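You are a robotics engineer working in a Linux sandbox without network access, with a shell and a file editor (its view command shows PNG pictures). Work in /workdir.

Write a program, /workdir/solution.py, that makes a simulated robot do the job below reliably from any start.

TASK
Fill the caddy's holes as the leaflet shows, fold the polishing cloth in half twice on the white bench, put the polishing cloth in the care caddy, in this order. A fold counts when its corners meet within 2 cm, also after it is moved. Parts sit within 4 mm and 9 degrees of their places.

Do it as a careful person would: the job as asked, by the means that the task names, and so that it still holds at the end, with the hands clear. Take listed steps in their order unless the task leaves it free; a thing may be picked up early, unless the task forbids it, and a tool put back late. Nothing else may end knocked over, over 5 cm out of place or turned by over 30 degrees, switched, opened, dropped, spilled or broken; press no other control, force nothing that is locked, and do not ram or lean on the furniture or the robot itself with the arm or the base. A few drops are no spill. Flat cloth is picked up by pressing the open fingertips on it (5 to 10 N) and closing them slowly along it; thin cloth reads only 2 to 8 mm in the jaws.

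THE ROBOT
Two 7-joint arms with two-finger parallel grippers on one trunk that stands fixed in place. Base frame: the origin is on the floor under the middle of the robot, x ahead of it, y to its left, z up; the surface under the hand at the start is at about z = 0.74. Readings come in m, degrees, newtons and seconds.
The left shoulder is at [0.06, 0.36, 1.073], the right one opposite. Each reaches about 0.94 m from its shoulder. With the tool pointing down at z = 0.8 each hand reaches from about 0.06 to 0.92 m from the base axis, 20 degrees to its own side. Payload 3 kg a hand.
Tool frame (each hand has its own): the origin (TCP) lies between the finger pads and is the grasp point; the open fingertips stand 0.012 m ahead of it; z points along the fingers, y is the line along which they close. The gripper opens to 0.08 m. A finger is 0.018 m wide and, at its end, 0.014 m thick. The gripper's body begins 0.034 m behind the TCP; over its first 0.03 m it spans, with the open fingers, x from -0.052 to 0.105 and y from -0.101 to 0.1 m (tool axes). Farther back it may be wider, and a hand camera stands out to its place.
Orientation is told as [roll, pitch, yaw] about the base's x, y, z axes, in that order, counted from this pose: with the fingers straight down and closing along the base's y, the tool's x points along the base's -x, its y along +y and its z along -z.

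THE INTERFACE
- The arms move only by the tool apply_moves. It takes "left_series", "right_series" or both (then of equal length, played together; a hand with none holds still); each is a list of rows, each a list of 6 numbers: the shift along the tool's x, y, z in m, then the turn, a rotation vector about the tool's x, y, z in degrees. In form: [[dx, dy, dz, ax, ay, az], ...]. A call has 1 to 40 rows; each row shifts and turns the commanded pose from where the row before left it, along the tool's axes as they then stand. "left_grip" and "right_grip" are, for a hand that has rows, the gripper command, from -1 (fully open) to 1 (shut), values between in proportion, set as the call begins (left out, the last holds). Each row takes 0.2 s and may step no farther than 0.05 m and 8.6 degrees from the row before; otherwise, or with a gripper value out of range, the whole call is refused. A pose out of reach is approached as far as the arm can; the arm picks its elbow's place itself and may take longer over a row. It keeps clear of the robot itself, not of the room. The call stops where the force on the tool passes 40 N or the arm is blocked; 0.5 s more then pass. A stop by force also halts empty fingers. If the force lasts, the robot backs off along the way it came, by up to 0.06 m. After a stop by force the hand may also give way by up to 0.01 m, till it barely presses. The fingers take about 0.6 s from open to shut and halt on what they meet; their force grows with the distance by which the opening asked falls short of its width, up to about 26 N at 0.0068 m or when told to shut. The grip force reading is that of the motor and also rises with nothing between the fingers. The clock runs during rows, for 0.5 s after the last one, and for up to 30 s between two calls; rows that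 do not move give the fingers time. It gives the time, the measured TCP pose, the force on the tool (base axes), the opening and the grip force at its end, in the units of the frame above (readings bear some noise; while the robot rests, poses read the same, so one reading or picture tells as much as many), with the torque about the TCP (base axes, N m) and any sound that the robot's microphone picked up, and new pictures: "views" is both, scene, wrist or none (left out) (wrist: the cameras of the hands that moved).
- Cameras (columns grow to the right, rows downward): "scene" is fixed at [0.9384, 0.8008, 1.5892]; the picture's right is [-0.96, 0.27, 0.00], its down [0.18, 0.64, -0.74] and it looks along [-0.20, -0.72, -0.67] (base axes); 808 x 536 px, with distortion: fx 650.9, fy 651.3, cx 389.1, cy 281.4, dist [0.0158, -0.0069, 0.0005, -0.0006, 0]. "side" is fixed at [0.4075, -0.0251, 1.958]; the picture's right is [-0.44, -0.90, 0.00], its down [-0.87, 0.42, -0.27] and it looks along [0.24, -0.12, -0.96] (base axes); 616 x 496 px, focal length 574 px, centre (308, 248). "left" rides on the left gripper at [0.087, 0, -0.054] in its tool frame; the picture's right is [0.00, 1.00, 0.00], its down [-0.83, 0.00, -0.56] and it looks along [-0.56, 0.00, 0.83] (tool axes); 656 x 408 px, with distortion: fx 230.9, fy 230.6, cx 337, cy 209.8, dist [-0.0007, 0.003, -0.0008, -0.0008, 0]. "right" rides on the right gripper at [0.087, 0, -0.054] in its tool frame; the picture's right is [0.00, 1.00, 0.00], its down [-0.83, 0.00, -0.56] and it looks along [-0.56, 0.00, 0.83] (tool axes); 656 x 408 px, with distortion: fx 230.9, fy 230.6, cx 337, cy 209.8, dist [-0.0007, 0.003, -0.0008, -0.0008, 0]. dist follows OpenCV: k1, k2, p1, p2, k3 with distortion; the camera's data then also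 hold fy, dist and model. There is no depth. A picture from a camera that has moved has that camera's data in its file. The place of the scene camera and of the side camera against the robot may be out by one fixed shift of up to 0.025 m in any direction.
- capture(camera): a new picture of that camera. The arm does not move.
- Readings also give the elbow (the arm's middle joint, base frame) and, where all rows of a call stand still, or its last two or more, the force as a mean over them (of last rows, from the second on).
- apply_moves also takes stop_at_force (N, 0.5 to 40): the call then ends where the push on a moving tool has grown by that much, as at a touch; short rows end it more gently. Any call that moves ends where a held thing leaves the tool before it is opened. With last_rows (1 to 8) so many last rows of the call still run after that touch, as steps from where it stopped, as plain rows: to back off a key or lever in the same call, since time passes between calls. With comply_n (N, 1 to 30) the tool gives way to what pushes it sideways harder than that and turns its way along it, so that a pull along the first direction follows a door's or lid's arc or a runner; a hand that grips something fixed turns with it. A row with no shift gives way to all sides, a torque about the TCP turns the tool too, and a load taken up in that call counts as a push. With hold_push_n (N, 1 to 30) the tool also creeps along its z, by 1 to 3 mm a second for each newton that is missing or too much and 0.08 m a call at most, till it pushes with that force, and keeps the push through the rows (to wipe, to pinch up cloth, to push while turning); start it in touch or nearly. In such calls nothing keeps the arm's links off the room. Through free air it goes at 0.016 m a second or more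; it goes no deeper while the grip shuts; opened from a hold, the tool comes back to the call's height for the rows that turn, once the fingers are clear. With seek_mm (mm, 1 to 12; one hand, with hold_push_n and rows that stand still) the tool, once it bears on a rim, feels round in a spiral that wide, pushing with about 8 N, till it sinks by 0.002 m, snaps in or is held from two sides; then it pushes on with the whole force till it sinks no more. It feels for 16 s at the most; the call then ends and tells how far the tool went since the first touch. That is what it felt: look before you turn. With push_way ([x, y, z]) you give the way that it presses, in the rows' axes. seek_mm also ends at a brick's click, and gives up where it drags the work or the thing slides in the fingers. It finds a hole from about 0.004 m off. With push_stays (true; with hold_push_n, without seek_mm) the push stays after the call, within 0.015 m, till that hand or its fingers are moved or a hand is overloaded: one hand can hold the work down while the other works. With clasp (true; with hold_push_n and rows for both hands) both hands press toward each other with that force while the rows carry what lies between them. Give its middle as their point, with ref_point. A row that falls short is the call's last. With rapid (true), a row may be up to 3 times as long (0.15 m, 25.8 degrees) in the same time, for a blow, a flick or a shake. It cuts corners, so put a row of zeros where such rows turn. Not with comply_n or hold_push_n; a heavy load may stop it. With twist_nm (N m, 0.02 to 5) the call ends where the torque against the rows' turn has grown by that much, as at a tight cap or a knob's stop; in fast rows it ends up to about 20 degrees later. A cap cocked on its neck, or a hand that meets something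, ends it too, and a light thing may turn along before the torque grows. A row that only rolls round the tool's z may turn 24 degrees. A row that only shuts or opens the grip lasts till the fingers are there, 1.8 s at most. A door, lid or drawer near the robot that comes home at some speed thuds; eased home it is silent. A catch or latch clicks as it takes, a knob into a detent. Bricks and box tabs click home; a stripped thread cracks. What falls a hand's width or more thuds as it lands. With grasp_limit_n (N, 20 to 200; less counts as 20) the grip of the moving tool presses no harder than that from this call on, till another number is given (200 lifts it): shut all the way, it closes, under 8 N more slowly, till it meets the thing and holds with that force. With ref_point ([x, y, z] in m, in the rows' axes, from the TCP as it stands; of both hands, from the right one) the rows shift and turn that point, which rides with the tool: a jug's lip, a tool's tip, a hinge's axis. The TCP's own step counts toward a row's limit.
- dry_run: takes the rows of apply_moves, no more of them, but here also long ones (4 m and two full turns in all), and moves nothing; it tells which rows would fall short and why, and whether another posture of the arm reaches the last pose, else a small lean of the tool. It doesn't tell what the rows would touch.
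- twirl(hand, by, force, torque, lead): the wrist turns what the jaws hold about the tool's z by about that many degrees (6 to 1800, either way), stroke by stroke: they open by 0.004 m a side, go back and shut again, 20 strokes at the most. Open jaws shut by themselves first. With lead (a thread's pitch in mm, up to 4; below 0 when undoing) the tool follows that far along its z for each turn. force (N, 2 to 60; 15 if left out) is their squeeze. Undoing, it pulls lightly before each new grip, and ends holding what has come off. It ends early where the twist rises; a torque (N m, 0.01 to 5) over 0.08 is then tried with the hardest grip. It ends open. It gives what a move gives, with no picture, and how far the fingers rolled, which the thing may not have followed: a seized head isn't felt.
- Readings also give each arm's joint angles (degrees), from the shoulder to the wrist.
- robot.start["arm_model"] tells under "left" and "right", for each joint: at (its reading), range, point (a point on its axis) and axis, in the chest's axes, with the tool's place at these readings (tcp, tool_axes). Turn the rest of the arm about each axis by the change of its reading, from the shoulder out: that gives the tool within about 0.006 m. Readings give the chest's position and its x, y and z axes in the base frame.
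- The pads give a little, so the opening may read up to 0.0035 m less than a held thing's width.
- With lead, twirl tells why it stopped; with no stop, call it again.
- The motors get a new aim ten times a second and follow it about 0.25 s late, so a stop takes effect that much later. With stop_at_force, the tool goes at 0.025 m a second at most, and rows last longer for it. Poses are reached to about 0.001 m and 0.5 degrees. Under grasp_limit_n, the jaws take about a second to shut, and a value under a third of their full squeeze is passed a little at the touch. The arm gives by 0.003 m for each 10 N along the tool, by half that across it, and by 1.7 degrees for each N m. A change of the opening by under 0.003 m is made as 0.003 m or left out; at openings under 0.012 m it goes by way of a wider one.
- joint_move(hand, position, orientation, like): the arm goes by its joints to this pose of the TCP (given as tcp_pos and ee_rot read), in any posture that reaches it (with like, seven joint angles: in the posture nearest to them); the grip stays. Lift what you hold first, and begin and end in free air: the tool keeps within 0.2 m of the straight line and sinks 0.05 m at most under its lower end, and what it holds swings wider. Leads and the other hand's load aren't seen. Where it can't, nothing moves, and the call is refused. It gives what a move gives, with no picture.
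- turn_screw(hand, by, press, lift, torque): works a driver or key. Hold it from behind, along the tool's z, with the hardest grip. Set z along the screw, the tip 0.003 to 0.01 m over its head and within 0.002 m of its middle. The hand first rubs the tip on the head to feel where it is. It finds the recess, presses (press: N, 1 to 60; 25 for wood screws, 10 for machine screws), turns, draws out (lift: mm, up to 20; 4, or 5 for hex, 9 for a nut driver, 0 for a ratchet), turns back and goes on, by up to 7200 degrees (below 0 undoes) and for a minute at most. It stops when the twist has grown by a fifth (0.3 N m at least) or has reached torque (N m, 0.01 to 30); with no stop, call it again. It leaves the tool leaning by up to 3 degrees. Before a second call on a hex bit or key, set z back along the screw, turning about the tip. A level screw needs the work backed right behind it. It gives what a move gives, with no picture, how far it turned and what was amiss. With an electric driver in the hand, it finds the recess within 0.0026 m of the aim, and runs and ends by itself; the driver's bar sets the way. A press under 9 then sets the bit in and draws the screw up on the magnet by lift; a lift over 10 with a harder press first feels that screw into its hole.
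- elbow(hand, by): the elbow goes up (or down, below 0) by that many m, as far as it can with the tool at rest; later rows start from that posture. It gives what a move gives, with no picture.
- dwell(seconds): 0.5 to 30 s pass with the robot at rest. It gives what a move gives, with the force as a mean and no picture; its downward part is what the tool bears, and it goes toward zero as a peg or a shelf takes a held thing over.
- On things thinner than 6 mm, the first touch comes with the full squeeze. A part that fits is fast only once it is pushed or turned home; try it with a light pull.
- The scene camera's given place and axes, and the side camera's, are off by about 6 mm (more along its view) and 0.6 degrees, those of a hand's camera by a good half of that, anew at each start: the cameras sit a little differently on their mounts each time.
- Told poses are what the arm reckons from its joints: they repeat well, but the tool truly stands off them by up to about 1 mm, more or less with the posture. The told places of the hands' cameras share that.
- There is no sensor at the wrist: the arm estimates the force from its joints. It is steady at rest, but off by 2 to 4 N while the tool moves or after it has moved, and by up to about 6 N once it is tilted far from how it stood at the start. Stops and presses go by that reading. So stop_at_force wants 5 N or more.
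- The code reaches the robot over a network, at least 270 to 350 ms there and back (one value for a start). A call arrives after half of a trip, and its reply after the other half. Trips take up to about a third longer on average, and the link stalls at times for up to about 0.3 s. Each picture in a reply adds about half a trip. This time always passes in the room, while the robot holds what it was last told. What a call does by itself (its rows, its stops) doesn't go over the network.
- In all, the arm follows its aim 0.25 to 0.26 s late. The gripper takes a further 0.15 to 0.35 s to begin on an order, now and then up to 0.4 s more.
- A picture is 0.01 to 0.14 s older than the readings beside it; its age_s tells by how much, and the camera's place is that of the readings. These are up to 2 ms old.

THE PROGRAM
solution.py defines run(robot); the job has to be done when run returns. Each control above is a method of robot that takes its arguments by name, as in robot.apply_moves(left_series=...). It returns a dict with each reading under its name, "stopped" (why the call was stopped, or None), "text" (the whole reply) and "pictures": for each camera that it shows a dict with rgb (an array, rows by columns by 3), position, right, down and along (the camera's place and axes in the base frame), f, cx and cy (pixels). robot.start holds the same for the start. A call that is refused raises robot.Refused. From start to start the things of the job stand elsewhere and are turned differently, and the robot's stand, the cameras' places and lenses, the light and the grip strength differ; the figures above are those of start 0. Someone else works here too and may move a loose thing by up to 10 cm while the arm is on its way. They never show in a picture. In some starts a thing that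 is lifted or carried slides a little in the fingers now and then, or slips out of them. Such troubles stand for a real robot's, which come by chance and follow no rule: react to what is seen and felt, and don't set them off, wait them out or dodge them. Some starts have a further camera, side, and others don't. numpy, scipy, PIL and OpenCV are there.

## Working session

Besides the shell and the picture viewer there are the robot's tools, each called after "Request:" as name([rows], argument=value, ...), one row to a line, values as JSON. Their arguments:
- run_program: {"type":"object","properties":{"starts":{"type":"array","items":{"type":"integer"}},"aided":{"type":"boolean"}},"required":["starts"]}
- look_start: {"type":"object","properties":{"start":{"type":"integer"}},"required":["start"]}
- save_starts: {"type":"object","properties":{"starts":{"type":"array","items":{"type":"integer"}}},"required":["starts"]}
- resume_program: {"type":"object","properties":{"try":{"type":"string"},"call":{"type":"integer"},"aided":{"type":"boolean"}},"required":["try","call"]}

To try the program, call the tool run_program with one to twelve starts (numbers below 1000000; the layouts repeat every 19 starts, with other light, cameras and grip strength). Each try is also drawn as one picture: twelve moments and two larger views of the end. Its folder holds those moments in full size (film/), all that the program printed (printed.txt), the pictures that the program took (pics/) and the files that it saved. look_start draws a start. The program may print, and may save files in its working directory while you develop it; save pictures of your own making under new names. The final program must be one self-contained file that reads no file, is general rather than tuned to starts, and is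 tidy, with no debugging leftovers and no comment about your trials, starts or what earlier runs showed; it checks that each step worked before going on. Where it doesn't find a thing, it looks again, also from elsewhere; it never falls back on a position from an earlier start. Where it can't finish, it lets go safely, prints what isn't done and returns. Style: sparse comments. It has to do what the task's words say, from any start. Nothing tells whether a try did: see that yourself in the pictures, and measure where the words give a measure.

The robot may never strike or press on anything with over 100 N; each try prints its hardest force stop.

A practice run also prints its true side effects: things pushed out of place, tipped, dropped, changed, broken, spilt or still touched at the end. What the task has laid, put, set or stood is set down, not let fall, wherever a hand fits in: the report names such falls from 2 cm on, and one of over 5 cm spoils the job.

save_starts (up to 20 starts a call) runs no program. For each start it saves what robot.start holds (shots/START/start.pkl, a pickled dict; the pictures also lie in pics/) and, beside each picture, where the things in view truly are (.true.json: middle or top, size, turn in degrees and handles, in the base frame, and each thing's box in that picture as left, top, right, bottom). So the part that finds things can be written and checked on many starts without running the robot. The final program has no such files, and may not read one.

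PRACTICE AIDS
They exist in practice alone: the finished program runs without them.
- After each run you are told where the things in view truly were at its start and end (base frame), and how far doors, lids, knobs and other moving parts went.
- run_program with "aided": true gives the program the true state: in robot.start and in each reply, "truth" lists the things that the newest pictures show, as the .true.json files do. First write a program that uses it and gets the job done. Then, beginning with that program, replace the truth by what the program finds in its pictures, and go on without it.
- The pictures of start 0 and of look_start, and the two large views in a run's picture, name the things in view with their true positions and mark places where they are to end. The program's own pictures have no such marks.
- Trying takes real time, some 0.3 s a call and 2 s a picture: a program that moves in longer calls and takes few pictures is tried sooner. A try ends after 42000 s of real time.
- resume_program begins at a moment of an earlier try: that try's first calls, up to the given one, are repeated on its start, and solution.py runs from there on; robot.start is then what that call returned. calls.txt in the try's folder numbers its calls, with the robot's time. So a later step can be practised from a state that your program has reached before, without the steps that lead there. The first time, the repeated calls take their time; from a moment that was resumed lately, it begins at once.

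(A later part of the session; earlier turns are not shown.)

View /workdir/v/a.png

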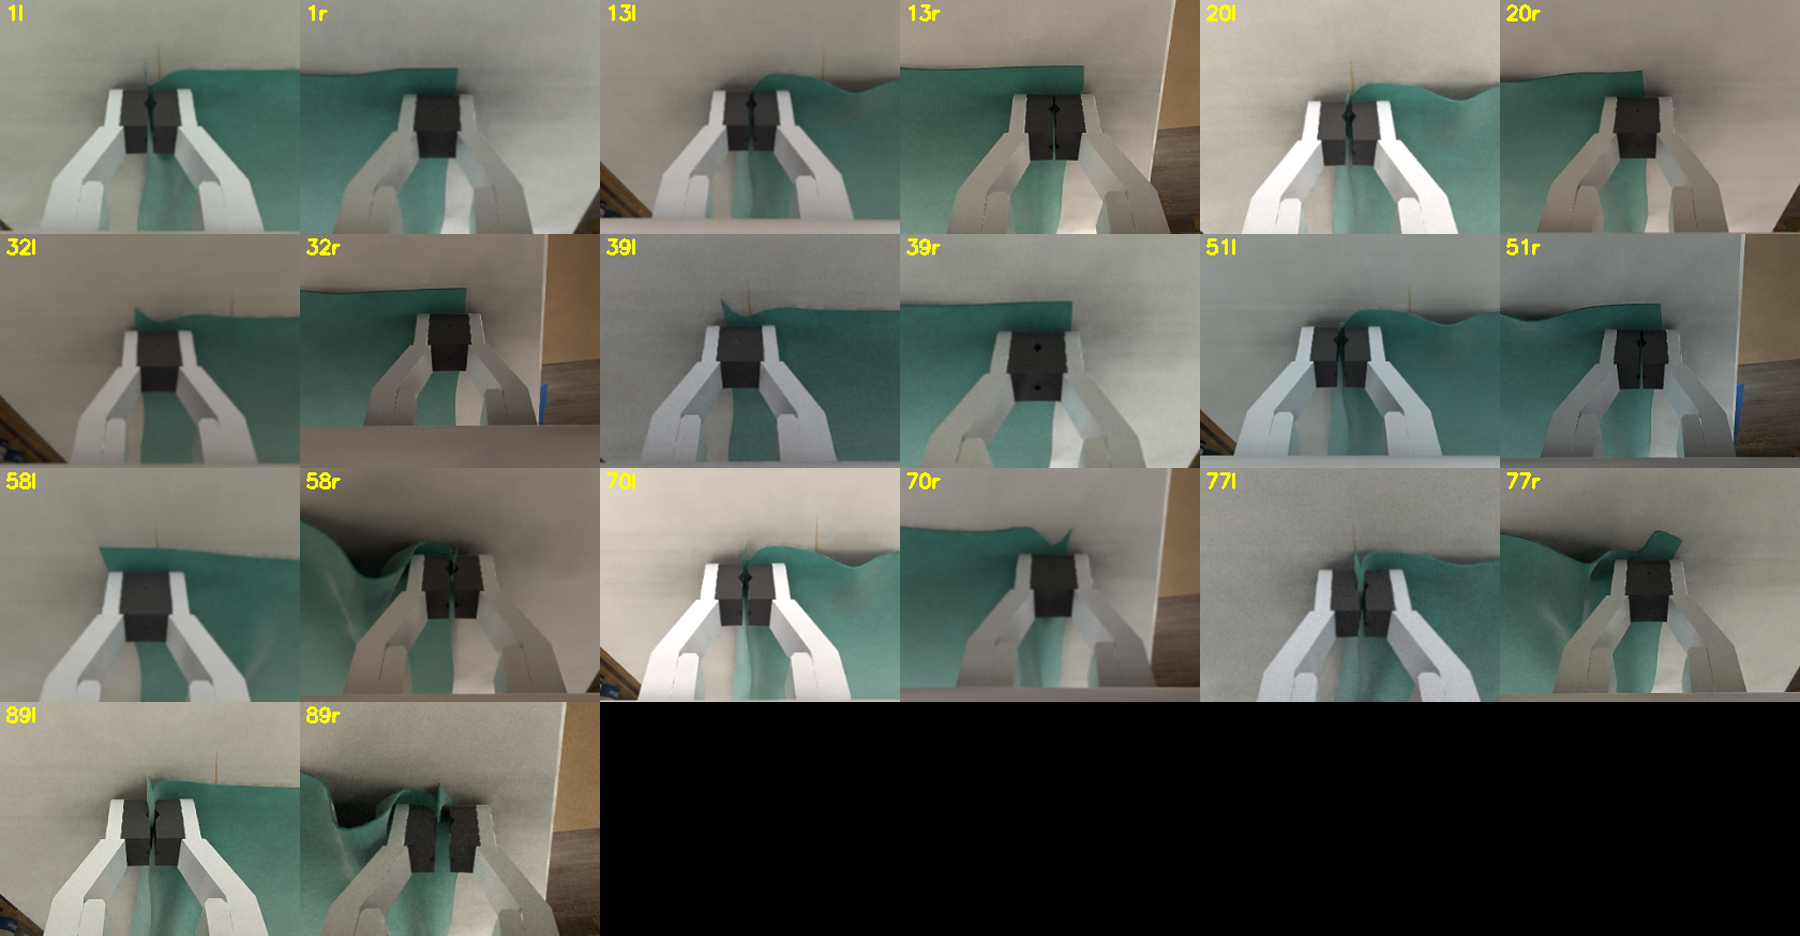

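```bash
cd /workdir; cat > dev/base.py <<'E'
import numpy as np, pickle, os, time
from scipy.spatial.transform import Rotation as Rot
np.set_printoptions(precision=4,suppress=True,linewidth=200)
R0=np.diag([-1.,1,-1]); H=['left','right']; Z=np.array([0,0,1.])
def L(*a): print(*a,file=open('log.txt','a'))
def ori(yaw=0,lean=0,roll=0): return Rot.from_euler('xyz',[roll,-lean,yaw],degrees=True).as_matrix()@R0
def unit(v): return np.asarray(v,float)/np.linalg.norm(v)
def yawx(v): return np.degrees(np.arctan2(-v[1],-v[0]))
def startno(): return int(os.getcwd().split('start')[-1].split('_')[0])
def about(ax,deg): return Rot.from_rotvec(unit(ax)*np.radians(deg)).as_matrix()
def at(p,z): return np.array([p[0],p[1],z])
class B:
    def __init__(s,robot):
        s.robot=robot; s.r=robot.start; s.T={}; s.see(robot.start)
    def see(s,r):
        for t in r.get('truth',[]):
            s.T[t['name']+('T' if 'top' in t else '')]=t
    def pose(s,h):
        r=s.r; return np.array(r[h+'_tcp_pos']),Rot.from_euler('xyz',r[h+'_ee_rot'],degrees=True).as_matrix()@R0
    def call(s,tag='',**k):
        t=time.time(); r=s.robot.apply_moves(**k); s.r=r; s.see(r)
        for h in H:
            if h+'_series' in k: L(tag,h[0],r[h+'_tcp_pos'],r[h+'_ee_rot'],'F',r[h+'_contact_force'],'w',r[h+'_grip_width'],r['clock'],r['stopped'] or '',round(time.time()-t))
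        return r
    def series(s,ways,step,ang):
        cur={h:s.pose(h) for h in ways}; out={h:[] for h in ways}
        for i in range(len(next(iter(ways.values())))):
            n=1;d={}
            for h in ways:
                p0,Ra=cur[h]; p,R=ways[h][i]; p=np.array(p,float); rv=Rot.from_matrix(Ra.T@R).as_rotvec(); d[h]=(p0,Ra,p,rv); cur[h]=(p,R)
                n=max(n,int(np.ceil(max(np.linalg.norm(p-p0)/step,np.degrees(np.linalg.norm(rv))/ang))))
            for h,(p0,Ra,p,rv) in d.items():
                for j in range(n): out[h].append(list((Ra@Rot.from_rotvec(rv*j/n).as_matrix()).T@(p-p0)/n)+list(np.degrees(rv)/n))
        return {h+'_series':v for h,v in out.items()}
    def via(s,ways,step=0.04,ang=8,tag='',grip=None,**k):
        if grip is not None:
            for h in ways: k[h+'_grip']=1-(grip[h] if isinstance(grip,dict) else grip)/0.04
        return s.call(tag,**s.series(ways,step,ang),**k)
    def go(s,goals,**k): return s.via({h:[g] for h,g in goals.items()},**k)
    def still(s,hs,n,tag='',grip=None,**k):
        for h in hs:
            k[h+'_series']=[[0]*6]*n
            if grip is not None: k[h+'_grip']=1-(grip[h] if isinstance(grip,dict) else grip)/0.04
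        return s.call(tag,**k)
    def corners(s): return np.array(s.T['polishing cloth']['own_corners'])
    def up(s,hs,dz,**k): return s.go({h:(s.pose(h)[0]+Z*dz,s.pose(h)[1]) for h in hs},**k)
    def pinch(s,goals,W,speed,F=7):
        hs=list(goals)
        s.go({h:(at(p,0.80),R) for h,(p,R) in goals.items()},grip=W)
        s.go({h:(at(p,0.7545),R) for h,(p,R) in goals.items()},step=0.02)
        s.still(hs,3,hold_push_n=F,tag='push')
        k={}
        if speed=='limit': k['grasp_limit_n']=25
        if speed=='steps':
            for f in (0.7,0.4): s.still(hs,1,grip={h:W[h]*f for h in hs},hold_push_n=F,tag='part')
        s.still(hs,4,grip=0,hold_push_n=F,tag='shut',views='wrist',**k)
        return all(s.r[h+'_grip_width']>0.0013 for h in hs)
def mm(v): return np.round(np.asarray(v)*1000).astype(int).tolist()
E
cat > dev/e5.py <<'E'
VAR={0:dict(W=(0.04,0.04),on=(0,0.007),h=0.006,roll=0,sp='fast'),1:dict(W=(0.04,0.04),on=(0,0.007),h=0.02,roll=0,sp='limit'),2:dict(W=(0.04,0.04),on=(0.007,0),h=0.015,roll=25,sp='steps'),
     3:dict(W=(0.04,0.04),on=(0.007,0),h=0.004,roll=0,Z=1,sp='limit'),4:dict(W=(0.04,0.04),on=(0,0.007),h=0.03,roll=40,sp='limit'),5:dict(W=(0.05,0.05),on=(-0.01,-0.015),h=0.012,roll=0,sp='steps')}
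def run(robot):
    b=B(robot); C=b.corners(); V=VAR[startno()//19%6]; L(V)
    near={'left':0,'right':1}; far={'left':3,'right':2}
    x0=b.T['white benchT']['top'][0]-0.33
    d=unit(C[3]+C[2]-C[0]-C[1]); s=unit(C[0]-C[1]); out={'left':s,'right':-s}
    def rep(tag):
        C=b.corners(); L('#',tag,[mm([(C[near[h]]-C[far[h]])@d,(C[near[h]]-C[far[h]])@out[h],C[near[h]][2]-.741,C[far[h]][2]-.741])+[b.r[h+'_grip_width']*1000] for h in H])
    R={h:ori(yawx(out[h])) for h in H}
    W=dict(zip(H,V['W'])); on=dict(zip(H,V['on']))
    P={h:C[near[h]]-out[h]*0.02+d*(W[h]/2+on[h]) for h in H}
    b.go({h:(at(P[h],0.9),R[h]) for h in H},grip=W)
    ok=b.pinch({h:(P[h],R[h]) for h in H},W,V['sp']); rep('shut')
    if not ok: return
    Q={h:b.pose(h)[0] for h in H}; S={h:W[h]+on[h] for h in H}
    mid=(C[2]+C[3])/2
    if V.get('Z'):
        G={h:C[far[h]]+d*(x0+0.04-mid[0])/d[0]-out[h]*0.02 for h in H}
        way=[(0.02,0.02),(0.02,0.05),(0.02,0.09),(0.02,0.13),(0.02,0.17),(0.01,0.21),(0,0.25),(-0.01,0.27),(-0.01,0.28),(-0.01,0.28),(0,0.27),(0.02,0.255),(0.045,0.24),(0.07,0.225),(0.095,0.205),(0.12,0.18),(0.14,0.155),(0.155,0.13),(0.16,0.11),(0.15,0.10),(0.13,0.095),(0.105,0.09),(0.08,0.075),(0.06,0.055)]
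        pts={h:[(at(G[h]+d*u,0.753+z),R[h]) for u,z in way] for h in H}
        b.via({h:pts[h][:10] for h in H},views='both'); L('#',mm(b.corners()))
        b.via({h:pts[h][10:] for h in H},views='both'); L('#',mm(b.corners()))
        C=b.corners()
        E={h:C[far[h]]+d*(S[h]-0.005)-out[h]*0.02 for h in H}
        b.via({h:[(at(E[h]+d*u,0.753+z),R[h]) for u,z in [(0.015,0.04),(0.005,0.02),(0,V['h'])]] for h in H},views='wrist'); rep('land')
    else:
        G={h:C[far[h]]+d*((x0+0.19-mid[0])/d[0]-0.225)-out[h]*0.02 for h in H}
        b.via({h:[(at(Q[h]+(G[h]-Q[h])*u,0.753+0.08*min(1,2*u)),R[h]) for u in np.linspace(0,1,8)[1:]] for h in H},tag='drag',views='wrist')
        C=b.corners()
        E={h:C[far[h]]-d*(S[h]-0.005+V['h']*0.4)-out[h]*0.02 for h in H}
        way=[(-0.16,0.10),(-0.135,0.108),(-0.11,0.108),(-0.08,0.10),(-0.055,0.085),(-0.035,0.062),(-0.02,0.045),(-0.008,max(0.027,V['h'])),(0,V['h']),(0,V['h'])]
        b.via({h:[(at(E[h]+d*u,0.753+z),about(s,V['roll']*min(1,(k+1)/6))@R[h]) for k,(u,z) in enumerate(way)] for h in H},tag='arc',views='wrist'); rep('land')
    b.still(H,3,grip=0.04 if V['roll'] else 0.08,views='wrist'); rep('open')
    b.up(H,0.07,step=0.02,views='wrist'); rep('up')
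    b.still(H,8,views='wrist'); rep('later')
E
cat dev/base.py dev/e5.py > solution.py; python3 -c "
exec(open('dev/base.py').read())
print(about([0,1,0],25)@ori(90)[:,2])"
```

```text
[-0.4226  0.     -0.9063]
```

Request:
run_program(starts=[1,13,20,32,39,51,58,70,77,89,96,108], aided=true)

```text
start 1: the program ran to its end; ended at 31 s after 10 calls; force stops 0; side effects: none; picture: runs/007_start1/film.png
truly, at the start (base frame, m): care caddy middle [0.578, -0.296, 0.758], turned -93.0 degrees; polish bottle middle [0.764, -0.227, 0.798], turned 81.0 degrees; oil bottle middle [0.773, -0.066, 0.791], turned -161.0 degrees; yellow wax crayon middle [0.415, -0.097, 0.776], turned 7.0 degrees; touch-up marker middle [0.584, -0.1, 0.794], turned -78.0 degrees; red wax crayon middle [0.666, -0.023, 0.776], turned 59.0 degrees; stencil brush middle [0.666, -0.082, 0.797], turned -78.0 degrees; polishing cloth middle [0.609, 0.206, 0.74], its own corners [[0.468, 0.377, 0.741], [0.439, 0.076, 0.741], [0.741, 0.042, 0.741], [0.769, 0.342, 0.741]], 100% lying open; white bench top [0.71, -0.015, 0.74], turned -90.0 degrees; care caddy top [0.548, -0.294, 0.746], turned -93.0 degrees; marker holder middle [0.604, -0.096, 0.75], turned -78.0 degrees; care kit leaflet middle [0.934, -0.02, 0.873], turned -94.0 degrees
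truly, at the end (base frame, m): care caddy middle [0.578, -0.296, 0.758], turned -93.0 degrees; polish bottle middle [0.764, -0.227, 0.798], turned 81.0 degrees; oil bottle middle [0.773, -0.066, 0.791], turned -161.0 degrees; yellow wax crayon middle [0.415, -0.097, 0.776], turned 7.0 degrees; touch-up marker middle [0.584, -0.1, 0.794], turned -78.0 degrees; red wax crayon middle [0.666, -0.023, 0.776], turned 59.0 degrees; stencil brush middle [0.666, -0.082, 0.797], turned -78.0 degrees; polishing cloth middle [0.498, 0.2, 0.743], its own corners [[0.574, 0.349, 0.754], [0.489, 0.064, 0.743], [0.558, 0.048, 0.741], [0.571, 0.348, 0.741]], 50% lying open; white bench top [0.71, -0.015, 0.74], turned -90.0 degrees; care caddy top [0.548, -0.294, 0.746], turned -93.0 degrees; marker holder middle [0.604, -0.096, 0.75], turned -78.0 degrees; leg foot middle [0.75, 0.62, 0.773], turned -90.0 degrees; leg foot middle [0.84, 0.62, 0.773], turned -90.0 degrees; foot holder middle [0.795, 0.665, 0.751], turned -90.0 degrees; care kit leaflet middle [0.934, -0.02, 0.873], turned -94.0 degrees; leg foot middle [0.75, 0.71, 0.773], turned -90.0 degrees

start 13: the program ran to its end; ended at 29 s after 10 calls; force stops 0; side effects: none; picture: runs/007_start13/film.png
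truly, at the start (base frame, m): care caddy middle [0.63, -0.242, 0.758], turned -93.0 degrees; polish bottle middle [0.787, -0.046, 0.798], turned -41.0 degrees; oil bottle middle [0.858, -0.123, 0.791], turned -174.0 degrees; yellow wax crayon middle [0.681, 0.02, 0.776], turned -178.0 degrees; touch-up marker middle [0.619, -0.036, 0.794], turned -99.0 degrees; red wax crayon middle [0.511, -0.042, 0.776], turned 3.0 degrees; stencil brush middle [0.702, -0.049, 0.797], turned -99.0 degrees; polishing cloth middle [0.669, 0.25, 0.74], its own corners [[0.543, 0.432, 0.741], [0.489, 0.135, 0.741], [0.787, 0.075, 0.741], [0.84, 0.372, 0.741]], 100% lying open; white bench top [0.81, 0.035, 0.74], turned -90.0 degrees; care caddy top [0.601, -0.24, 0.746], turned -93.0 degrees; marker holder middle [0.64, -0.039, 0.75], turned -99.0 degrees
truly, at the end (base frame, m): care caddy middle [0.63, -0.242, 0.758], turned -93.0 degrees; polish bottle middle [0.787, -0.046, 0.798], turned -41.0 degrees; oil bottle middle [0.858, -0.123, 0.791], turned -174.0 degrees; yellow wax crayon middle [0.681, 0.02, 0.776], turned -178.0 degrees; touch-up marker middle [0.619, -0.036, 0.794], turned -99.0 degrees; red wax crayon middle [0.511, -0.042, 0.776], turned 3.0 degrees; stencil brush middle [0.702, -0.049, 0.797], turned -99.0 degrees; polishing cloth middle [0.603, 0.249, 0.742], its own corners [[0.694, 0.391, 0.754], [0.658, 0.096, 0.741], [0.646, 0.091, 0.741], [0.685, 0.39, 0.741]], 52% lying open; white bench top [0.81, 0.035, 0.74], turned -90.0 degrees; care caddy top [0.601, -0.24, 0.746], turned -93.0 degrees; marker holder middle [0.64, -0.039, 0.75], turned -99.0 degrees; leg foot middle [0.85, 0.67, 0.773], turned -90.0 degrees; leg foot middle [0.94, 0.67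, 0.773], turned -90.0 degrees; foot holder middle [0.895, 0.715, 0.751], turned -90.0 degrees; leg foot middle [0.85, 0.76, 0.773], turned -90.0 degrees; care kit leaflet middle [1.02, -0.031, 0.873], turned -83.0 degrees

start 20: the program ran to its end; ended at 27 s after 10 calls; force stops 0; side effects: none; picture: runs/007_start20/film.png
truly, at the start (base frame, m): care caddy middle [0.578, -0.296, 0.758], turned -93.0 degrees; polish bottle middle [0.764, -0.227, 0.798], turned 81.0 degrees; oil bottle middle [0.773, -0.066, 0.791], turned -161.0 degrees; yellow wax crayon middle [0.415, -0.097, 0.776], turned 7.0 degrees; touch-up marker middle [0.584, -0.1, 0.794], turned -78.0 degrees; red wax crayon middle [0.666, -0.023, 0.776], turned 59.0 degrees; stencil brush middle [0.666, -0.082, 0.797], turned -78.0 degrees; polishing cloth middle [0.609, 0.206, 0.74], its own corners [[0.468, 0.377, 0.741], [0.439, 0.076, 0.741], [0.741, 0.042, 0.741], [0.769, 0.342, 0.741]], 100% lying open; white bench top [0.71, -0.015, 0.74], turned -90.0 degrees; care caddy top [0.548, -0.294, 0.746], turned -93.0 degrees; marker holder middle [0.604, -0.096, 0.75], turned -78.0 degrees
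truly, at the end (base frame, m): care caddy middle [0.578, -0.296, 0.758], turned -93.0 degrees; polish bottle middle [0.764, -0.227, 0.798], turned 81.0 degrees; oil bottle middle [0.773, -0.066, 0.791], turned -161.0 degrees; yellow wax crayon middle [0.415, -0.097, 0.776], turned 7.0 degrees; touch-up marker middle [0.584, -0.1, 0.794], turned -78.0 degrees; red wax crayon middle [0.666, -0.023, 0.776], turned 59.0 degrees; stencil brush middle [0.666, -0.082, 0.797], turned -78.0 degrees; polishing cloth middle [0.501, 0.202, 0.742], its own corners [[0.584, 0.348, 0.756], [0.568, 0.053, 0.741], [0.555, 0.047, 0.741], [0.577, 0.349, 0.741]], 52% lying open; white bench top [0.71, -0.015, 0.74], turned -90.0 degrees; care caddy top [0.548, -0.294, 0.746], turned -93.0 degrees; marker holder middle [0.604, -0.096, 0.75], turned -78.0 degrees; care kit leaflet middle [0.934, -0.02, 0.873], turned -94.0 degrees

start 32: the program ran to its end; ended at 27 s after 10 calls; force stops 0; side effects: none; picture: runs/007_start32/film.png
truly, at the start (base frame, m): care caddy middle [0.63, -0.242, 0.758], turned -93.0 degrees; polish bottle middle [0.787, -0.046, 0.798], turned -41.0 degrees; oil bottle middle [0.858, -0.123, 0.791], turned -174.0 degrees; yellow wax crayon middle [0.681, 0.02, 0.776], turned -178.0 degrees; touch-up marker middle [0.619, -0.036, 0.794], turned -99.0 degrees; red wax crayon middle [0.511, -0.043, 0.776], turned 3.0 degrees; stencil brush middle [0.702, -0.049, 0.797], turned -99.0 degrees; polishing cloth middle [0.669, 0.25, 0.74], its own corners [[0.543, 0.432, 0.741], [0.489, 0.135, 0.741], [0.787, 0.075, 0.741], [0.84, 0.372, 0.741]], 100% lying open; white bench top [0.81, 0.035, 0.74], turned -90.0 degrees; care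 caddy top [0.601, -0.24, 0.746], turned -93.0 degrees; marker holder middle [0.64, -0.04, 0.75], turned -99.0 degrees
truly, at the end (base frame, m): care caddy middle [0.63, -0.242, 0.758], turned -93.0 degrees; polish bottle middle [0.787, -0.046, 0.798], turned -41.0 degrees; oil bottle middle [0.858, -0.123, 0.791], turned -174.0 degrees; yellow wax crayon middle [0.681, 0.02, 0.776], turned -178.0 degrees; touch-up marker middle [0.619, -0.036, 0.794], turned -99.0 degrees; red wax crayon middle [0.511, -0.043, 0.776], turned 3.0 degrees; stencil brush middle [0.702, -0.049, 0.797], turned -99.0 degrees; polishing cloth middle [0.596, 0.248, 0.742], its own corners [[0.656, 0.393, 0.745], [0.578, 0.104, 0.743], [0.644, 0.089, 0.741], [0.689, 0.389, 0.741]], 52% lying open; white bench top [0.81, 0.035, 0.74], turned -90.0 degrees; care caddy top [0.601, -0.24, 0.746], turned -93.0 degrees; marker holder middle [0.64, -0.04, 0.75], turned -99.0 degrees; leg foot middle [0.85, 0.67, 0.773], turned -90.0 degrees; leg foot middle [0.94, 0.67, 0.773], turned -90.0 degrees; foot holder middle [0.895, 0.715, 0.751], turned -90.0 degrees; leg foot middle [0.85, 0.76, 0.773], turned -90.0 degrees; care kit leaflet middle [1.02, -0.032, 0.873], turned -83.0 degrees

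start 39: the program ran to its end; ended at 33 s after 12 calls; force stops 0; side effects: none; picture: runs/007_start39/film.png
truly, at the start (base frame, m): care caddy middle [0.578, -0.296, 0.758], turned -93.0 degrees; polish bottle middle [0.764, -0.227, 0.798], turned 81.0 degrees; oil bottle middle [0.773, -0.066, 0.791], turned -161.0 degrees; yellow wax crayon middle [0.415, -0.097, 0.776], turned 7.0 degrees; touch-up marker middle [0.584, -0.1, 0.794], turned -78.0 degrees; red wax crayon middle [0.666, -0.023, 0.776], turned 59.0 degrees; stencil brush middle [0.666, -0.082, 0.797], turned -78.0 degrees; polishing cloth middle [0.609, 0.206, 0.74], its own corners [[0.468, 0.377, 0.741], [0.439, 0.076, 0.741], [0.741, 0.042, 0.741], [0.769, 0.342, 0.741]], 100% lying open; white bench top [0.71, -0.015, 0.74], turned -90.0 degrees; care caddy top [0.548, -0.294, 0.746], turned -93.0 degrees; marker holder middle [0.604, -0.096, 0.75], turned -78.0 degrees; care kit leaflet middle [0.934, -0.02, 0.873], turned -94.0 degrees
truly, at the end (base frame, m): care caddy middle [0.578, -0.296, 0.758], turned -93.0 degrees; polish bottle middle [0.764, -0.227, 0.798], turned 81.0 degrees; oil bottle middle [0.773, -0.066, 0.791], turned -161.0 degrees; yellow wax crayon middle [0.415, -0.097, 0.776], turned 7.0 degrees; touch-up marker middle [0.584, -0.1, 0.794], turned -78.0 degrees; red wax crayon middle [0.666, -0.023, 0.776], turned 59.0 degrees; stencil brush middle [0.666, -0.082, 0.797], turned -78.0 degrees; polishing cloth middle [0.501, 0.228, 0.743], its own corners [[0.5, 0.369, 0.748], [0.516, 0.078, 0.743], [0.56, 0.072, 0.741], [0.589, 0.372, 0.742]], 52% lying open; white bench top [0.71, -0.015, 0.74], turned -90.0 degrees; care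 caddy top [0.548, -0.294, 0.746], turned -93.0 degrees; marker holder middle [0.604, -0.096, 0.75], turned -78.0 degrees; leg foot middle [0.75, 0.62, 0.773], turned -90.0 degrees; leg foot middle [0.84, 0.62, 0.773], turned -90.0 degrees; foot holder middle [0.795, 0.665, 0.751], turned -90.0 degrees; care kit leaflet middle [0.934, -0.02, 0.873], turned -94.0 degrees

start 51: the program ran to its end; ended at 32 s after 12 calls; force stops 0; side effects: none; picture: runs/007_start51/film.png
truly, at the start (base frame, m): care caddy middle [0.63, -0.242, 0.758], turned -93.0 degrees; polish bottle middle [0.787, -0.046, 0.798], turned -41.0 degrees; oil bottle middle [0.858, -0.123, 0.791], turned -174.0 degrees; yellow wax crayon middle [0.681, 0.02, 0.776], turned -178.0 degrees; touch-up marker middle [0.619, -0.036, 0.794], turned -99.0 degrees; red wax crayon middle [0.511, -0.043, 0.776], turned 3.0 degrees; stencil brush middle [0.702, -0.049, 0.797], turned -99.0 degrees; polishing cloth middle [0.669, 0.25, 0.74], its own corners [[0.543, 0.432, 0.741], [0.489, 0.135, 0.741], [0.787, 0.075, 0.741], [0.84, 0.372, 0.741]], 100% lying open; white bench top [0.81, 0.035, 0.74], turned -90.0 degrees; care caddy top [0.601, -0.24, 0.746], turned -93.0 degrees; marker holder middle [0.64, -0.04, 0.75], turned -99.0 degrees
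truly, at the end (base frame, m): care caddy middle [0.63, -0.242, 0.758], turned -93.0 degrees; polish bottle middle [0.787, -0.046, 0.798], turned -41.0 degrees; oil bottle middle [0.858, -0.123, 0.791], turned -174.0 degrees; yellow wax crayon middle [0.681, 0.02, 0.776], turned -178.0 degrees; touch-up marker middle [0.619, -0.036, 0.794], turned -99.0 degrees; red wax crayon middle [0.511, -0.043, 0.776], turned 3.0 degrees; stencil brush middle [0.702, -0.049, 0.797], turned -99.0 degrees; polishing cloth middle [0.618, 0.326, 0.743], its own corners [[0.631, 0.491, 0.75], [0.45, 0.277, 0.74], [0.698, 0.147, 0.741], [0.764, 0.442, 0.741]], 74% lying open; white bench top [0.81, 0.035, 0.74], turned -90.0 degrees; care caddy top [0.601, -0.24, 0.746], turned -93.0 degrees; marker holder middle [0.64, -0.04, 0.75], turned -99.0 degrees; leg foot middle [0.85, 0.67, 0.773], turned -90.0 degrees; leg foot middle [0.85, 0.76, 0.773], turned -90.0 degrees; leg foot middle [0.94, 0.67, 0.773], turned -90.0 degrees; foot holder middle [0.895, 0.715, 0.751], turned -90.0 degrees

start 58: the program ran to its end; ended at 30 s after 11 calls; force stops 0; side effects: none; picture: runs/007_start58/film.png
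truly, at the start (base frame, m): care caddy middle [0.578, -0.296, 0.758], turned -93.0 degrees; polish bottle middle [0.764, -0.227, 0.798], turned 81.0 degrees; oil bottle middle [0.773, -0.066, 0.791], turned -161.0 degrees; yellow wax crayon middle [0.415, -0.097, 0.776], turned 7.0 degrees; touch-up marker middle [0.584, -0.1, 0.794], turned -78.0 degrees; red wax crayon middle [0.666, -0.023, 0.776], turned 59.0 degrees; stencil brush middle [0.666, -0.082, 0.797], turned -78.0 degrees; polishing cloth middle [0.609, 0.206, 0.74], its own corners [[0.468, 0.377, 0.741], [0.439, 0.076, 0.741], [0.741, 0.042, 0.741], [0.769, 0.342, 0.741]], 100% lying open; white bench top [0.71, -0.015, 0.74], turned -90.0 degrees; care caddy top [0.548, -0.294, 0.746], turned -93.0 degrees; marker holder middle [0.604, -0.096, 0.75], turned -78.0 degrees
truly, at the end (base frame, m): care caddy middle [0.578, -0.296, 0.758], turned -93.0 degrees; polish bottle middle [0.764, -0.227, 0.798], turned 81.0 degrees; oil bottle middle [0.773, -0.066, 0.791], turned -161.0 degrees; yellow wax crayon middle [0.415, -0.097, 0.776], turned 7.0 degrees; touch-up marker middle [0.584, -0.1, 0.794], turned -78.0 degrees; red wax crayon middle [0.666, -0.023, 0.776], turned 59.0 degrees; stencil brush middle [0.666, -0.082, 0.797], turned -78.0 degrees; polishing cloth middle [0.49, 0.216, 0.742], its own corners [[0.471, 0.377, 0.745], [0.411, 0.088, 0.743], [0.396, 0.077, 0.741], [0.434, 0.376, 0.741]], 53% lying open; white bench top [0.71, -0.015, 0.74], turned -90.0 degrees; care caddy top [0.548, -0.294, 0.746], turned -93.0 degrees; marker holder middle [0.604, -0.096, 0.75], turned -78.0 degrees; leg foot middle [0.75, 0.62, 0.773], turned -90.0 degrees

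start 70: the program ran to its end; ended at 32 s after 11 calls; force stops 0; side effects: none; picture: runs/007_start70/film.png
truly, at the start (base frame, m): care caddy middle [0.63, -0.242, 0.758], turned -93.0 degrees; polish bottle middle [0.787, -0.046, 0.798], turned -41.0 degrees; oil bottle middle [0.858, -0.123, 0.791], turned -174.0 degrees; yellow wax crayon middle [0.681, 0.02, 0.776], turned -178.0 degrees; touch-up marker middle [0.619, -0.036, 0.794], turned -99.0 degrees; red wax crayon middle [0.511, -0.042, 0.776], turned 3.0 degrees; stencil brush middle [0.702, -0.049, 0.797], turned -99.0 degrees; polishing cloth middle [0.669, 0.25, 0.74], its own corners [[0.543, 0.432, 0.741], [0.489, 0.135, 0.741], [0.787, 0.075, 0.741], [0.84, 0.372, 0.741]], 100% lying open; white bench top [0.81, 0.035, 0.74], turned -90.0 degrees; care caddy top [0.601, -0.24, 0.746], turned -93.0 degrees; marker holder middle [0.64, -0.039, 0.75], turned -99.0 degrees
truly, at the end (base frame, m): care caddy middle [0.63, -0.242, 0.758], turned -93.0 degrees; polish bottle middle [0.787, -0.046, 0.798], turned -41.0 degrees; oil bottle middle [0.858, -0.123, 0.791], turned -174.0 degrees; yellow wax crayon middle [0.681, 0.02, 0.776], turned -178.0 degrees; touch-up marker middle [0.619, -0.036, 0.794], turned -99.0 degrees; red wax crayon middle [0.511, -0.042, 0.776], turned 3.0 degrees; stencil brush middle [0.702, -0.049, 0.797], turned -99.0 degrees; polishing cloth middle [0.61, 0.267, 0.742], its own corners [[0.607, 0.425, 0.742], [0.507, 0.15, 0.742], [0.492, 0.148, 0.741], [0.589, 0.435, 0.741]], 53% lying open; white bench top [0.81, 0.035, 0.74], turned -90.0 degrees; care caddy top [0.601, -0.24, 0.746], turned -93.0 degrees; marker holder middle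 [0.64, -0.039, 0.75], turned -99.0 degrees; leg foot middle [0.85, 0.67, 0.773], turned -90.0 degrees; leg foot middle [0.94, 0.67, 0.773], turned -90.0 degrees; foot holder middle [0.895, 0.715, 0.751], turned -90.0 degrees; leg foot middle [0.85, 0.76, 0.773], turned -90.0 degrees

start 77: the program ran to its end; ended at 28 s after 10 calls; force stops 0; side effects: none; picture: runs/007_start77/film.png
truly, at the start (base frame, m): care caddy middle [0.578, -0.296, 0.758], turned -93.0 degrees; polish bottle middle [0.764, -0.227, 0.798], turned 81.0 degrees; oil bottle middle [0.773, -0.066, 0.791], turned -161.0 degrees; yellow wax crayon middle [0.415, -0.097, 0.776], turned 7.0 degrees; touch-up marker middle [0.584, -0.1, 0.794], turned -78.0 degrees; red wax crayon middle [0.666, -0.023, 0.776], turned 59.0 degrees; stencil brush middle [0.666, -0.082, 0.797], turned -78.0 degrees; polishing cloth middle [0.609, 0.206, 0.74], its own corners [[0.468, 0.377, 0.741], [0.439, 0.076, 0.741], [0.741, 0.042, 0.741], [0.769, 0.342, 0.741]], 100% lying open; white bench top [0.71, -0.015, 0.74], turned -90.0 degrees; care caddy top [0.548, -0.294, 0.746], turned -93.0 degrees; marker holder middle [0.604, -0.096, 0.75], turned -78.0 degrees; care kit leaflet middle [0.934, -0.02, 0.873], turned -94.0 degrees
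truly, at the end (base frame, m): care caddy middle [0.578, -0.296, 0.758], turned -93.0 degrees; polish bottle middle [0.764, -0.227, 0.798], turned 81.0 degrees; oil bottle middle [0.773, -0.066, 0.791], turned -161.0 degrees; yellow wax crayon middle [0.415, -0.097, 0.776], turned 7.0 degrees; touch-up marker middle [0.584, -0.1, 0.794], turned -78.0 degrees; red wax crayon middle [0.666, -0.023, 0.776], turned 59.0 degrees; stencil brush middle [0.666, -0.082, 0.797], turned -78.0 degrees; polishing cloth middle [0.489, 0.203, 0.743], its own corners [[0.538, 0.351, 0.744], [0.471, 0.06, 0.743], [0.554, 0.049, 0.741], [0.575, 0.351, 0.741]], 54% lying open; white bench top [0.71, -0.015, 0.74], turned -90.0 degrees; care caddy top [0.548, -0.294, 0.746], turned -93.0 degrees; marker holder middle [0.604, -0.096, 0.75], turned -78.0 degrees; leg foot middle [0.75, 0.62, 0.773], turned -90.0 degrees; leg foot middle [0.84, 0.62, 0.773], turned -90.0 degrees; foot holder middle [0.795, 0.665, 0.751], turned -90.0 degrees; leg foot middle [0.75, 0.71, 0.773], turned -90.0 degrees; care kit leaflet middle [0.934, -0.02, 0.873], turned -94.0 degrees

start 89: the program ran to its end; ended at 24 s after 10 calls; force stops 0; side effects: none; picture: runs/007_start89/film.png
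truly, at the start (base frame, m): care caddy middle [0.63, -0.242, 0.758], turned -93.0 degrees; polish bottle middle [0.787, -0.046, 0.798], turned -41.0 degrees; oil bottle middle [0.858, -0.123, 0.791], turned -174.0 degrees; yellow wax crayon middle [0.681, 0.02, 0.776], turned -178.0 degrees; touch-up marker middle [0.619, -0.036, 0.794], turned -99.0 degrees; red wax crayon middle [0.511, -0.043, 0.776], turned 3.0 degrees; stencil brush middle [0.702, -0.049, 0.797], turned -99.0 degrees; polishing cloth middle [0.669, 0.25, 0.74], its own corners [[0.543, 0.432, 0.741], [0.489, 0.135, 0.741], [0.787, 0.075, 0.741], [0.84, 0.372, 0.741]], 100% lying open; white bench top [0.81, 0.035, 0.74], turned -90.0 degrees; care caddy top [0.601, -0.24, 0.746], turned -93.0 degrees; marker holder middle [0.64, -0.04, 0.75], turned -99.0 degrees
truly, at the end (base frame, m): care caddy middle [0.63, -0.242, 0.758], turned -93.0 degrees; polish bottle middle [0.787, -0.046, 0.798], turned -41.0 degrees; oil bottle middle [0.858, -0.123, 0.791], turned -174.0 degrees; yellow wax crayon middle [0.681, 0.02, 0.776], turned -178.0 degrees; touch-up marker middle [0.619, -0.036, 0.794], turned -99.0 degrees; red wax crayon middle [0.511, -0.043, 0.776], turned 3.0 degrees; stencil brush middle [0.702, -0.049, 0.797], turned -99.0 degrees; polishing cloth middle [0.59, 0.254, 0.743], its own corners [[0.674, 0.397, 0.755], [0.536, 0.137, 0.743], [0.641, 0.092, 0.741], [0.687, 0.391, 0.741]], 53% lying open; white bench top [0.81, 0.035, 0.74], turned -90.0 degrees; care caddy top [0.601, -0.24, 0.746], turned -93.0 degrees; marker holder middle [0.64, -0.04, 0.75], turned -99.0 degrees; foot holder middle [0.895, 0.715, 0.751], turned -90.0 degrees

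start 96: the program ran to its end; ended at 32 s after 12 calls; force stops 0; side effects: none; picture: runs/007_start96/film.png
truly, at the start (base frame, m): care caddy middle [0.578, -0.295, 0.758], turned -93.0 degrees; polish bottle middle [0.764, -0.227, 0.798], turned 81.0 degrees; oil bottle middle [0.773, -0.065, 0.791], turned -161.0 degrees; yellow wax crayon middle [0.415, -0.097, 0.776], turned 7.0 degrees; touch-up marker middle [0.584, -0.1, 0.794], turned -78.0 degrees; red wax crayon middle [0.666, -0.023, 0.776], turned 59.0 degrees; stencil brush middle [0.666, -0.082, 0.797], turned -78.0 degrees; polishing cloth middle [0.609, 0.206, 0.74], its own corners [[0.468, 0.377, 0.741], [0.439, 0.077, 0.741], [0.741, 0.042, 0.741], [0.769, 0.342, 0.741]], 100% lying open; white bench top [0.71, -0.015, 0.74], turned -90.0 degrees; care caddy top [0.548, -0.294, 0.746], turned -93.0 degrees; marker holder middle [0.604, -0.096, 0.75], turned -78.0 degrees; care kit leaflet middle [0.934, -0.019, 0.873], turned -94.0 degrees
truly, at the end (base frame, m): care caddy middle [0.578, -0.295, 0.758], turned -93.0 degrees; polish bottle middle [0.764, -0.227, 0.798], turned 81.0 degrees; oil bottle middle [0.773, -0.065, 0.791], turned -161.0 degrees; yellow wax crayon middle [0.415, -0.097, 0.776], turned 7.0 degrees; touch-up marker middle [0.584, -0.1, 0.794], turned -78.0 degrees; red wax crayon middle [0.666, -0.023, 0.776], turned 59.0 degrees; stencil brush middle [0.666, -0.082, 0.797], turned -78.0 degrees; polishing cloth middle [0.513, 0.218, 0.742], its own corners [[0.599, 0.357, 0.754], [0.559, 0.067, 0.757], [0.568, 0.063, 0.741], [0.594, 0.364, 0.741]], 52% lying open; white bench top [0.71, -0.015, 0.74], turned -90.0 degrees; care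 caddy top [0.548, -0.294, 0.746], turned -93.0 degrees; marker holder middle [0.604, -0.096, 0.75], turned -78.0 degrees; leg foot middle [0.75, 0.62, 0.773], turned -90.0 degrees; leg foot middle [0.84, 0.62, 0.773], turned -90.0 degrees; care kit leaflet middle [0.934, -0.019, 0.873], turned -94.0 degrees; foot holder middle [0.795, 0.665, 0.751], turned -90.0 degrees; leg foot middle [0.75, 0.71, 0.773], turned -90.0 degrees

start 108: the program ran to its end; ended at 32 s after 12 calls; force stops 0; side effects: none; picture: runs/007_start108/film.png
truly, at the start (base frame, m): care caddy middle [0.63, -0.242, 0.758], turned -93.0 degrees; polish bottle middle [0.787, -0.046, 0.798], turned -41.0 degrees; oil bottle middle [0.858, -0.123, 0.791], turned -174.0 degrees; yellow wax crayon middle [0.681, 0.02, 0.776], turned -178.0 degrees; touch-up marker middle [0.619, -0.036, 0.794], turned -99.0 degrees; red wax crayon middle [0.511, -0.043, 0.776], turned 3.0 degrees; stencil brush middle [0.702, -0.049, 0.797], turned -99.0 degrees; polishing cloth middle [0.669, 0.25, 0.74], its own corners [[0.543, 0.432, 0.741], [0.489, 0.135, 0.741], [0.787, 0.075, 0.741], [0.84, 0.372, 0.741]], 100% lying open; white bench top [0.81, 0.035, 0.74], turned -90.0 degrees; care caddy top [0.601, -0.24, 0.746], turned -93.0 degrees; marker holder middle [0.64, -0.04, 0.75], turned -99.0 degrees
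truly, at the end (base frame, m): care caddy middle [0.63, -0.242, 0.758], turned -93.0 degrees; polish bottle middle [0.787, -0.046, 0.798], turned -41.0 degrees; oil bottle middle [0.858, -0.123, 0.791], turned -174.0 degrees; yellow wax crayon middle [0.681, 0.02, 0.776], turned -178.0 degrees; touch-up marker middle [0.619, -0.036, 0.794], turned -99.0 degrees; red wax crayon middle [0.511, -0.043, 0.776], turned 3.0 degrees; stencil brush middle [0.702, -0.049, 0.797], turned -99.0 degrees; polishing cloth middle [0.612, 0.264, 0.742], its own corners [[0.704, 0.401, 0.756], [0.645, 0.115, 0.757], [0.654, 0.105, 0.741], [0.704, 0.403, 0.741]], 52% lying open; white bench top [0.81, 0.035, 0.74], turned -90.0 degrees; care caddy top [0.601, -0.24, 0.746], turned -93.0 degrees; marker holder middle [0.64, -0.04, 0.75], turned -99.0 degrees; leg foot middle [0.85, 0.67, 0.773], turned -90.0 degrees; leg foot middle [0.94, 0.67, 0.773], turned -90.0 degrees; foot holder middle [0.895, 0.715, 0.751], turned -90.0 degrees; care kit leaflet middle [1.02, -0.032, 0.873], turned -83.0 degrees
```

```bash
cd /workdir; for s in 1 13 20 32 39 51 58 70 77 89 96 108; do echo "== $s $(head -1 runs/007_start$s/log.txt | tr -d "' ")"; grep '^#' runs/007_start$s/log.txt | tr -d ' ' | tr '\n' ' '; echo; done
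```

```text
== 1 {W:(0.04,0.04),on:(0,0.007),h:0.006,roll:0,sp:fast}
#shut[[-264,5,-1,0,2.3],[-270,-6,-1,0,2.3]] #land[[-15,2,5,0,2.3],[-65,-3,2,0,2.3]] #open[[3,1,13,0,80.0],[-70,-9,2,0,80.0]] #up[[3,1,13,0,80.0],[-70,-9,2,0,80.0]] #later[[3,1,13,0,80.0],[-70,-9,2,0,80.0]] 
== 13 {W:(0.04,0.04),on:(0,0.007),h:0.006,roll:0,sp:fast}
#shut[[-263,4,0,0,2.1],[-270,-7,-1,0,2.5]] #land[[-16,5,5,1,2.1],[-59,-6,2,0,3.0]] #open[[9,3,13,0,80.0],[-10,-13,33,0,79.60000000000001]] #up[[9,3,13,0,80.0],[11,-7,0,0,79.60000000000001]] #later[[9,3,13,0,80.0],[11,-7,0,0,79.60000000000001]] 
== 20 {W:(0.04,0.04),on:(0,0.007),h:0.02,roll:0,sp:limit}
#shut[[-265,6,-1,0,2.6],[-270,-7,-1,0,2.2]] #land[[-26,5,19,0,2.6],[-54,-5,4,0,2.2]] #open[[7,0,15,0,79.69999999999999],[-19,-17,37,0,79.69999999999999]] #up[[7,0,15,0,79.69999999999999],[12,-7,0,0,79.69999999999999]] #later[[7,0,15,0,79.69999999999999],[12,-7,0,0,79.69999999999999]] 
== 32 {W:(0.04,0.04),on:(0,0.007),h:0.02,roll:0,sp:limit}
#shut[[-264,4,0,0,2.0],[-270,-6,-1,0,2.6]] #land[[-27,3,18,0,2.0],[-56,-4,3,0,2.4]] #open[[-33,-2,4,0,80.0],[-68,-3,2,0,80.0]] #up[[-33,-2,4,0,80.0],[-68,-3,2,0,80.0]] #later[[-33,-2,4,0,80.0],[-68,-3,2,0,80.0]] 
== 39 {W:(0.04,0.04),on:(0.007,0),h:0.015,roll:25,sp:steps}
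#shut[[-260,-7,-1,1,2.1],[-267,-2,0,0,1.8]] #land[[-63,-10,5,1,1.8],[-36,-2,15,0,1.8]] #open[[-88,-12,7,1,39.9],[-44,-2,2,-1,39.9]] #up[[-88,-12,7,1,39.9],[-44,-2,2,0,39.9]] #later[[-88,-12,7,1,39.9],[-44,-2,2,0,39.9]] 
== 51 {W:(0.04,0.04),on:(0.007,0),h:0.015,roll:25,sp:steps}
#shut[[-259,4,-1,0,1.7],[-268,-7,-1,0,6.4]] #land[[-146,-6,99,0,1.7],[-270,-89,-1,0,0.0]] #open[[-140,24,9,0,39.699999999999996],[-269,-84,-1,0,40.0]] #up[[-140,24,9,0,39.699999999999996],[-269,-84,-1,0,40.0]] #later[[-140,24,9,0,39.699999999999996],[-269,-84,-1,0,40.0]] 
== 58 {W:(0.04,0.04),on:(0.007,0),h:0.004,roll:0,Z:1,sp:limit}
#shut[[-272,10,0,0,5.8],[-265,-20,0,0,2.0]] #[[422,382,1021],[397,85,1018],[385,84,744],[461,371,753]] #[[492,373,798],[466,77,795],[396,79,741],[437,377,741]] #land[[51,4,5,0,1.6],[34,-5,3,0,2.0]] #open[[37,5,4,0,80.0],[14,-12,2,0,80.0]] #up[[37,5,4,0,80.0],[14,-12,2,0,80.0]] #later[[37,5,4,0,80.0],[14,-12,2,0,80.0]] 
== 70 {W:(0.04,0.04),on:(0.007,0),h:0.004,roll:0,Z:1,sp:limit}
#shut[[-262,-6,-1,0,1.8],[-267,-4,-1,0,2.2]] #[[530,423,1006],[485,137,1016],[480,146,747],[536,441,764]] #[[599,409,783],[552,123,796],[493,142,741],[566,434,741]] #land[[31,-13,0,0,1.8],[35,0,3,0,2.2]] #open[[21,-7,3,0,79.69999999999999],[14,-5,1,0,79.9]] #up[[20,-7,1,0,79.69999999999999],[14,-5,1,0,79.9]] #later[[20,-7,1,0,79.69999999999999],[14,-5,1,0,79.9]] 
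== 77 {W:(0.04,0.04),on:(0,0.007),h:0.03,roll:40,sp:limit}
#shut[[-264,5,0,0,3.2],[-270,-6,-1,0,2.6]] #land[[-39,3,33,0,2.3],[-78,-5,23,0,2.5]] #open[[-37,-4,3,0,40.4],[-84,-3,2,0,40.599999999999994]] #up[[-37,-4,3,0,40.4],[-84,-3,2,0,40.599999999999994]] #later[[-37,-4,3,0,40.4],[-84,-3,2,0,40.599999999999994]] 
== 89 {W:(0.04,0.04),on:(0,0.007),h:0.03,roll:40,sp:limit}
#shut[[-263,6,0,0,2.0],[-269,-8,-1,0,2.0]] #land[[-46,3,32,0,2.0],[-96,-5,40,0,2.0]] #open[[-38,1,31,0,40.0],[-112,-20,3,0,40.0]] #up[[-14,4,14,0,40.0],[-112,-25,2,0,40.0]] #later[[-14,4,14,0,40.0],[-112,-25,2,0,40.0]] 
== 96 {W:(0.05,0.05),on:(-0.01,-0.015),h:0.012,roll:0,sp:steps}
#shut[[-263,6,1,0,2.3],[-268,-9,-1,0,1.8]] #land[[-40,-1,12,0,2.3],[-33,-3,9,0,1.8]] #open[[0,-5,15,0,80.0],[-8,-3,16,0,80.0]] #up[[6,-6,13,0,80.0],[-9,-3,16,0,80.0]] #later[[6,-6,13,0,80.0],[-9,-3,16,0,80.0]] 
== 108 {W:(0.05,0.05),on:(-0.01,-0.015),h:0.012,roll:0,sp:steps}
#shut[[-263,6,0,0,2.0],[-269,-7,0,0,2.0]] #land[[-41,2,11,0,2.0],[-35,-1,12,0,2.0]] #open[[-2,-1,15,0,80.0],[-11,-8,16,0,80.0]] #up[[0,-2,15,0,80.0],[-11,-8,16,0,80.0]] #later[[0,-2,15,0,80.0],[-11,-8,16,0,80.0]] 
```

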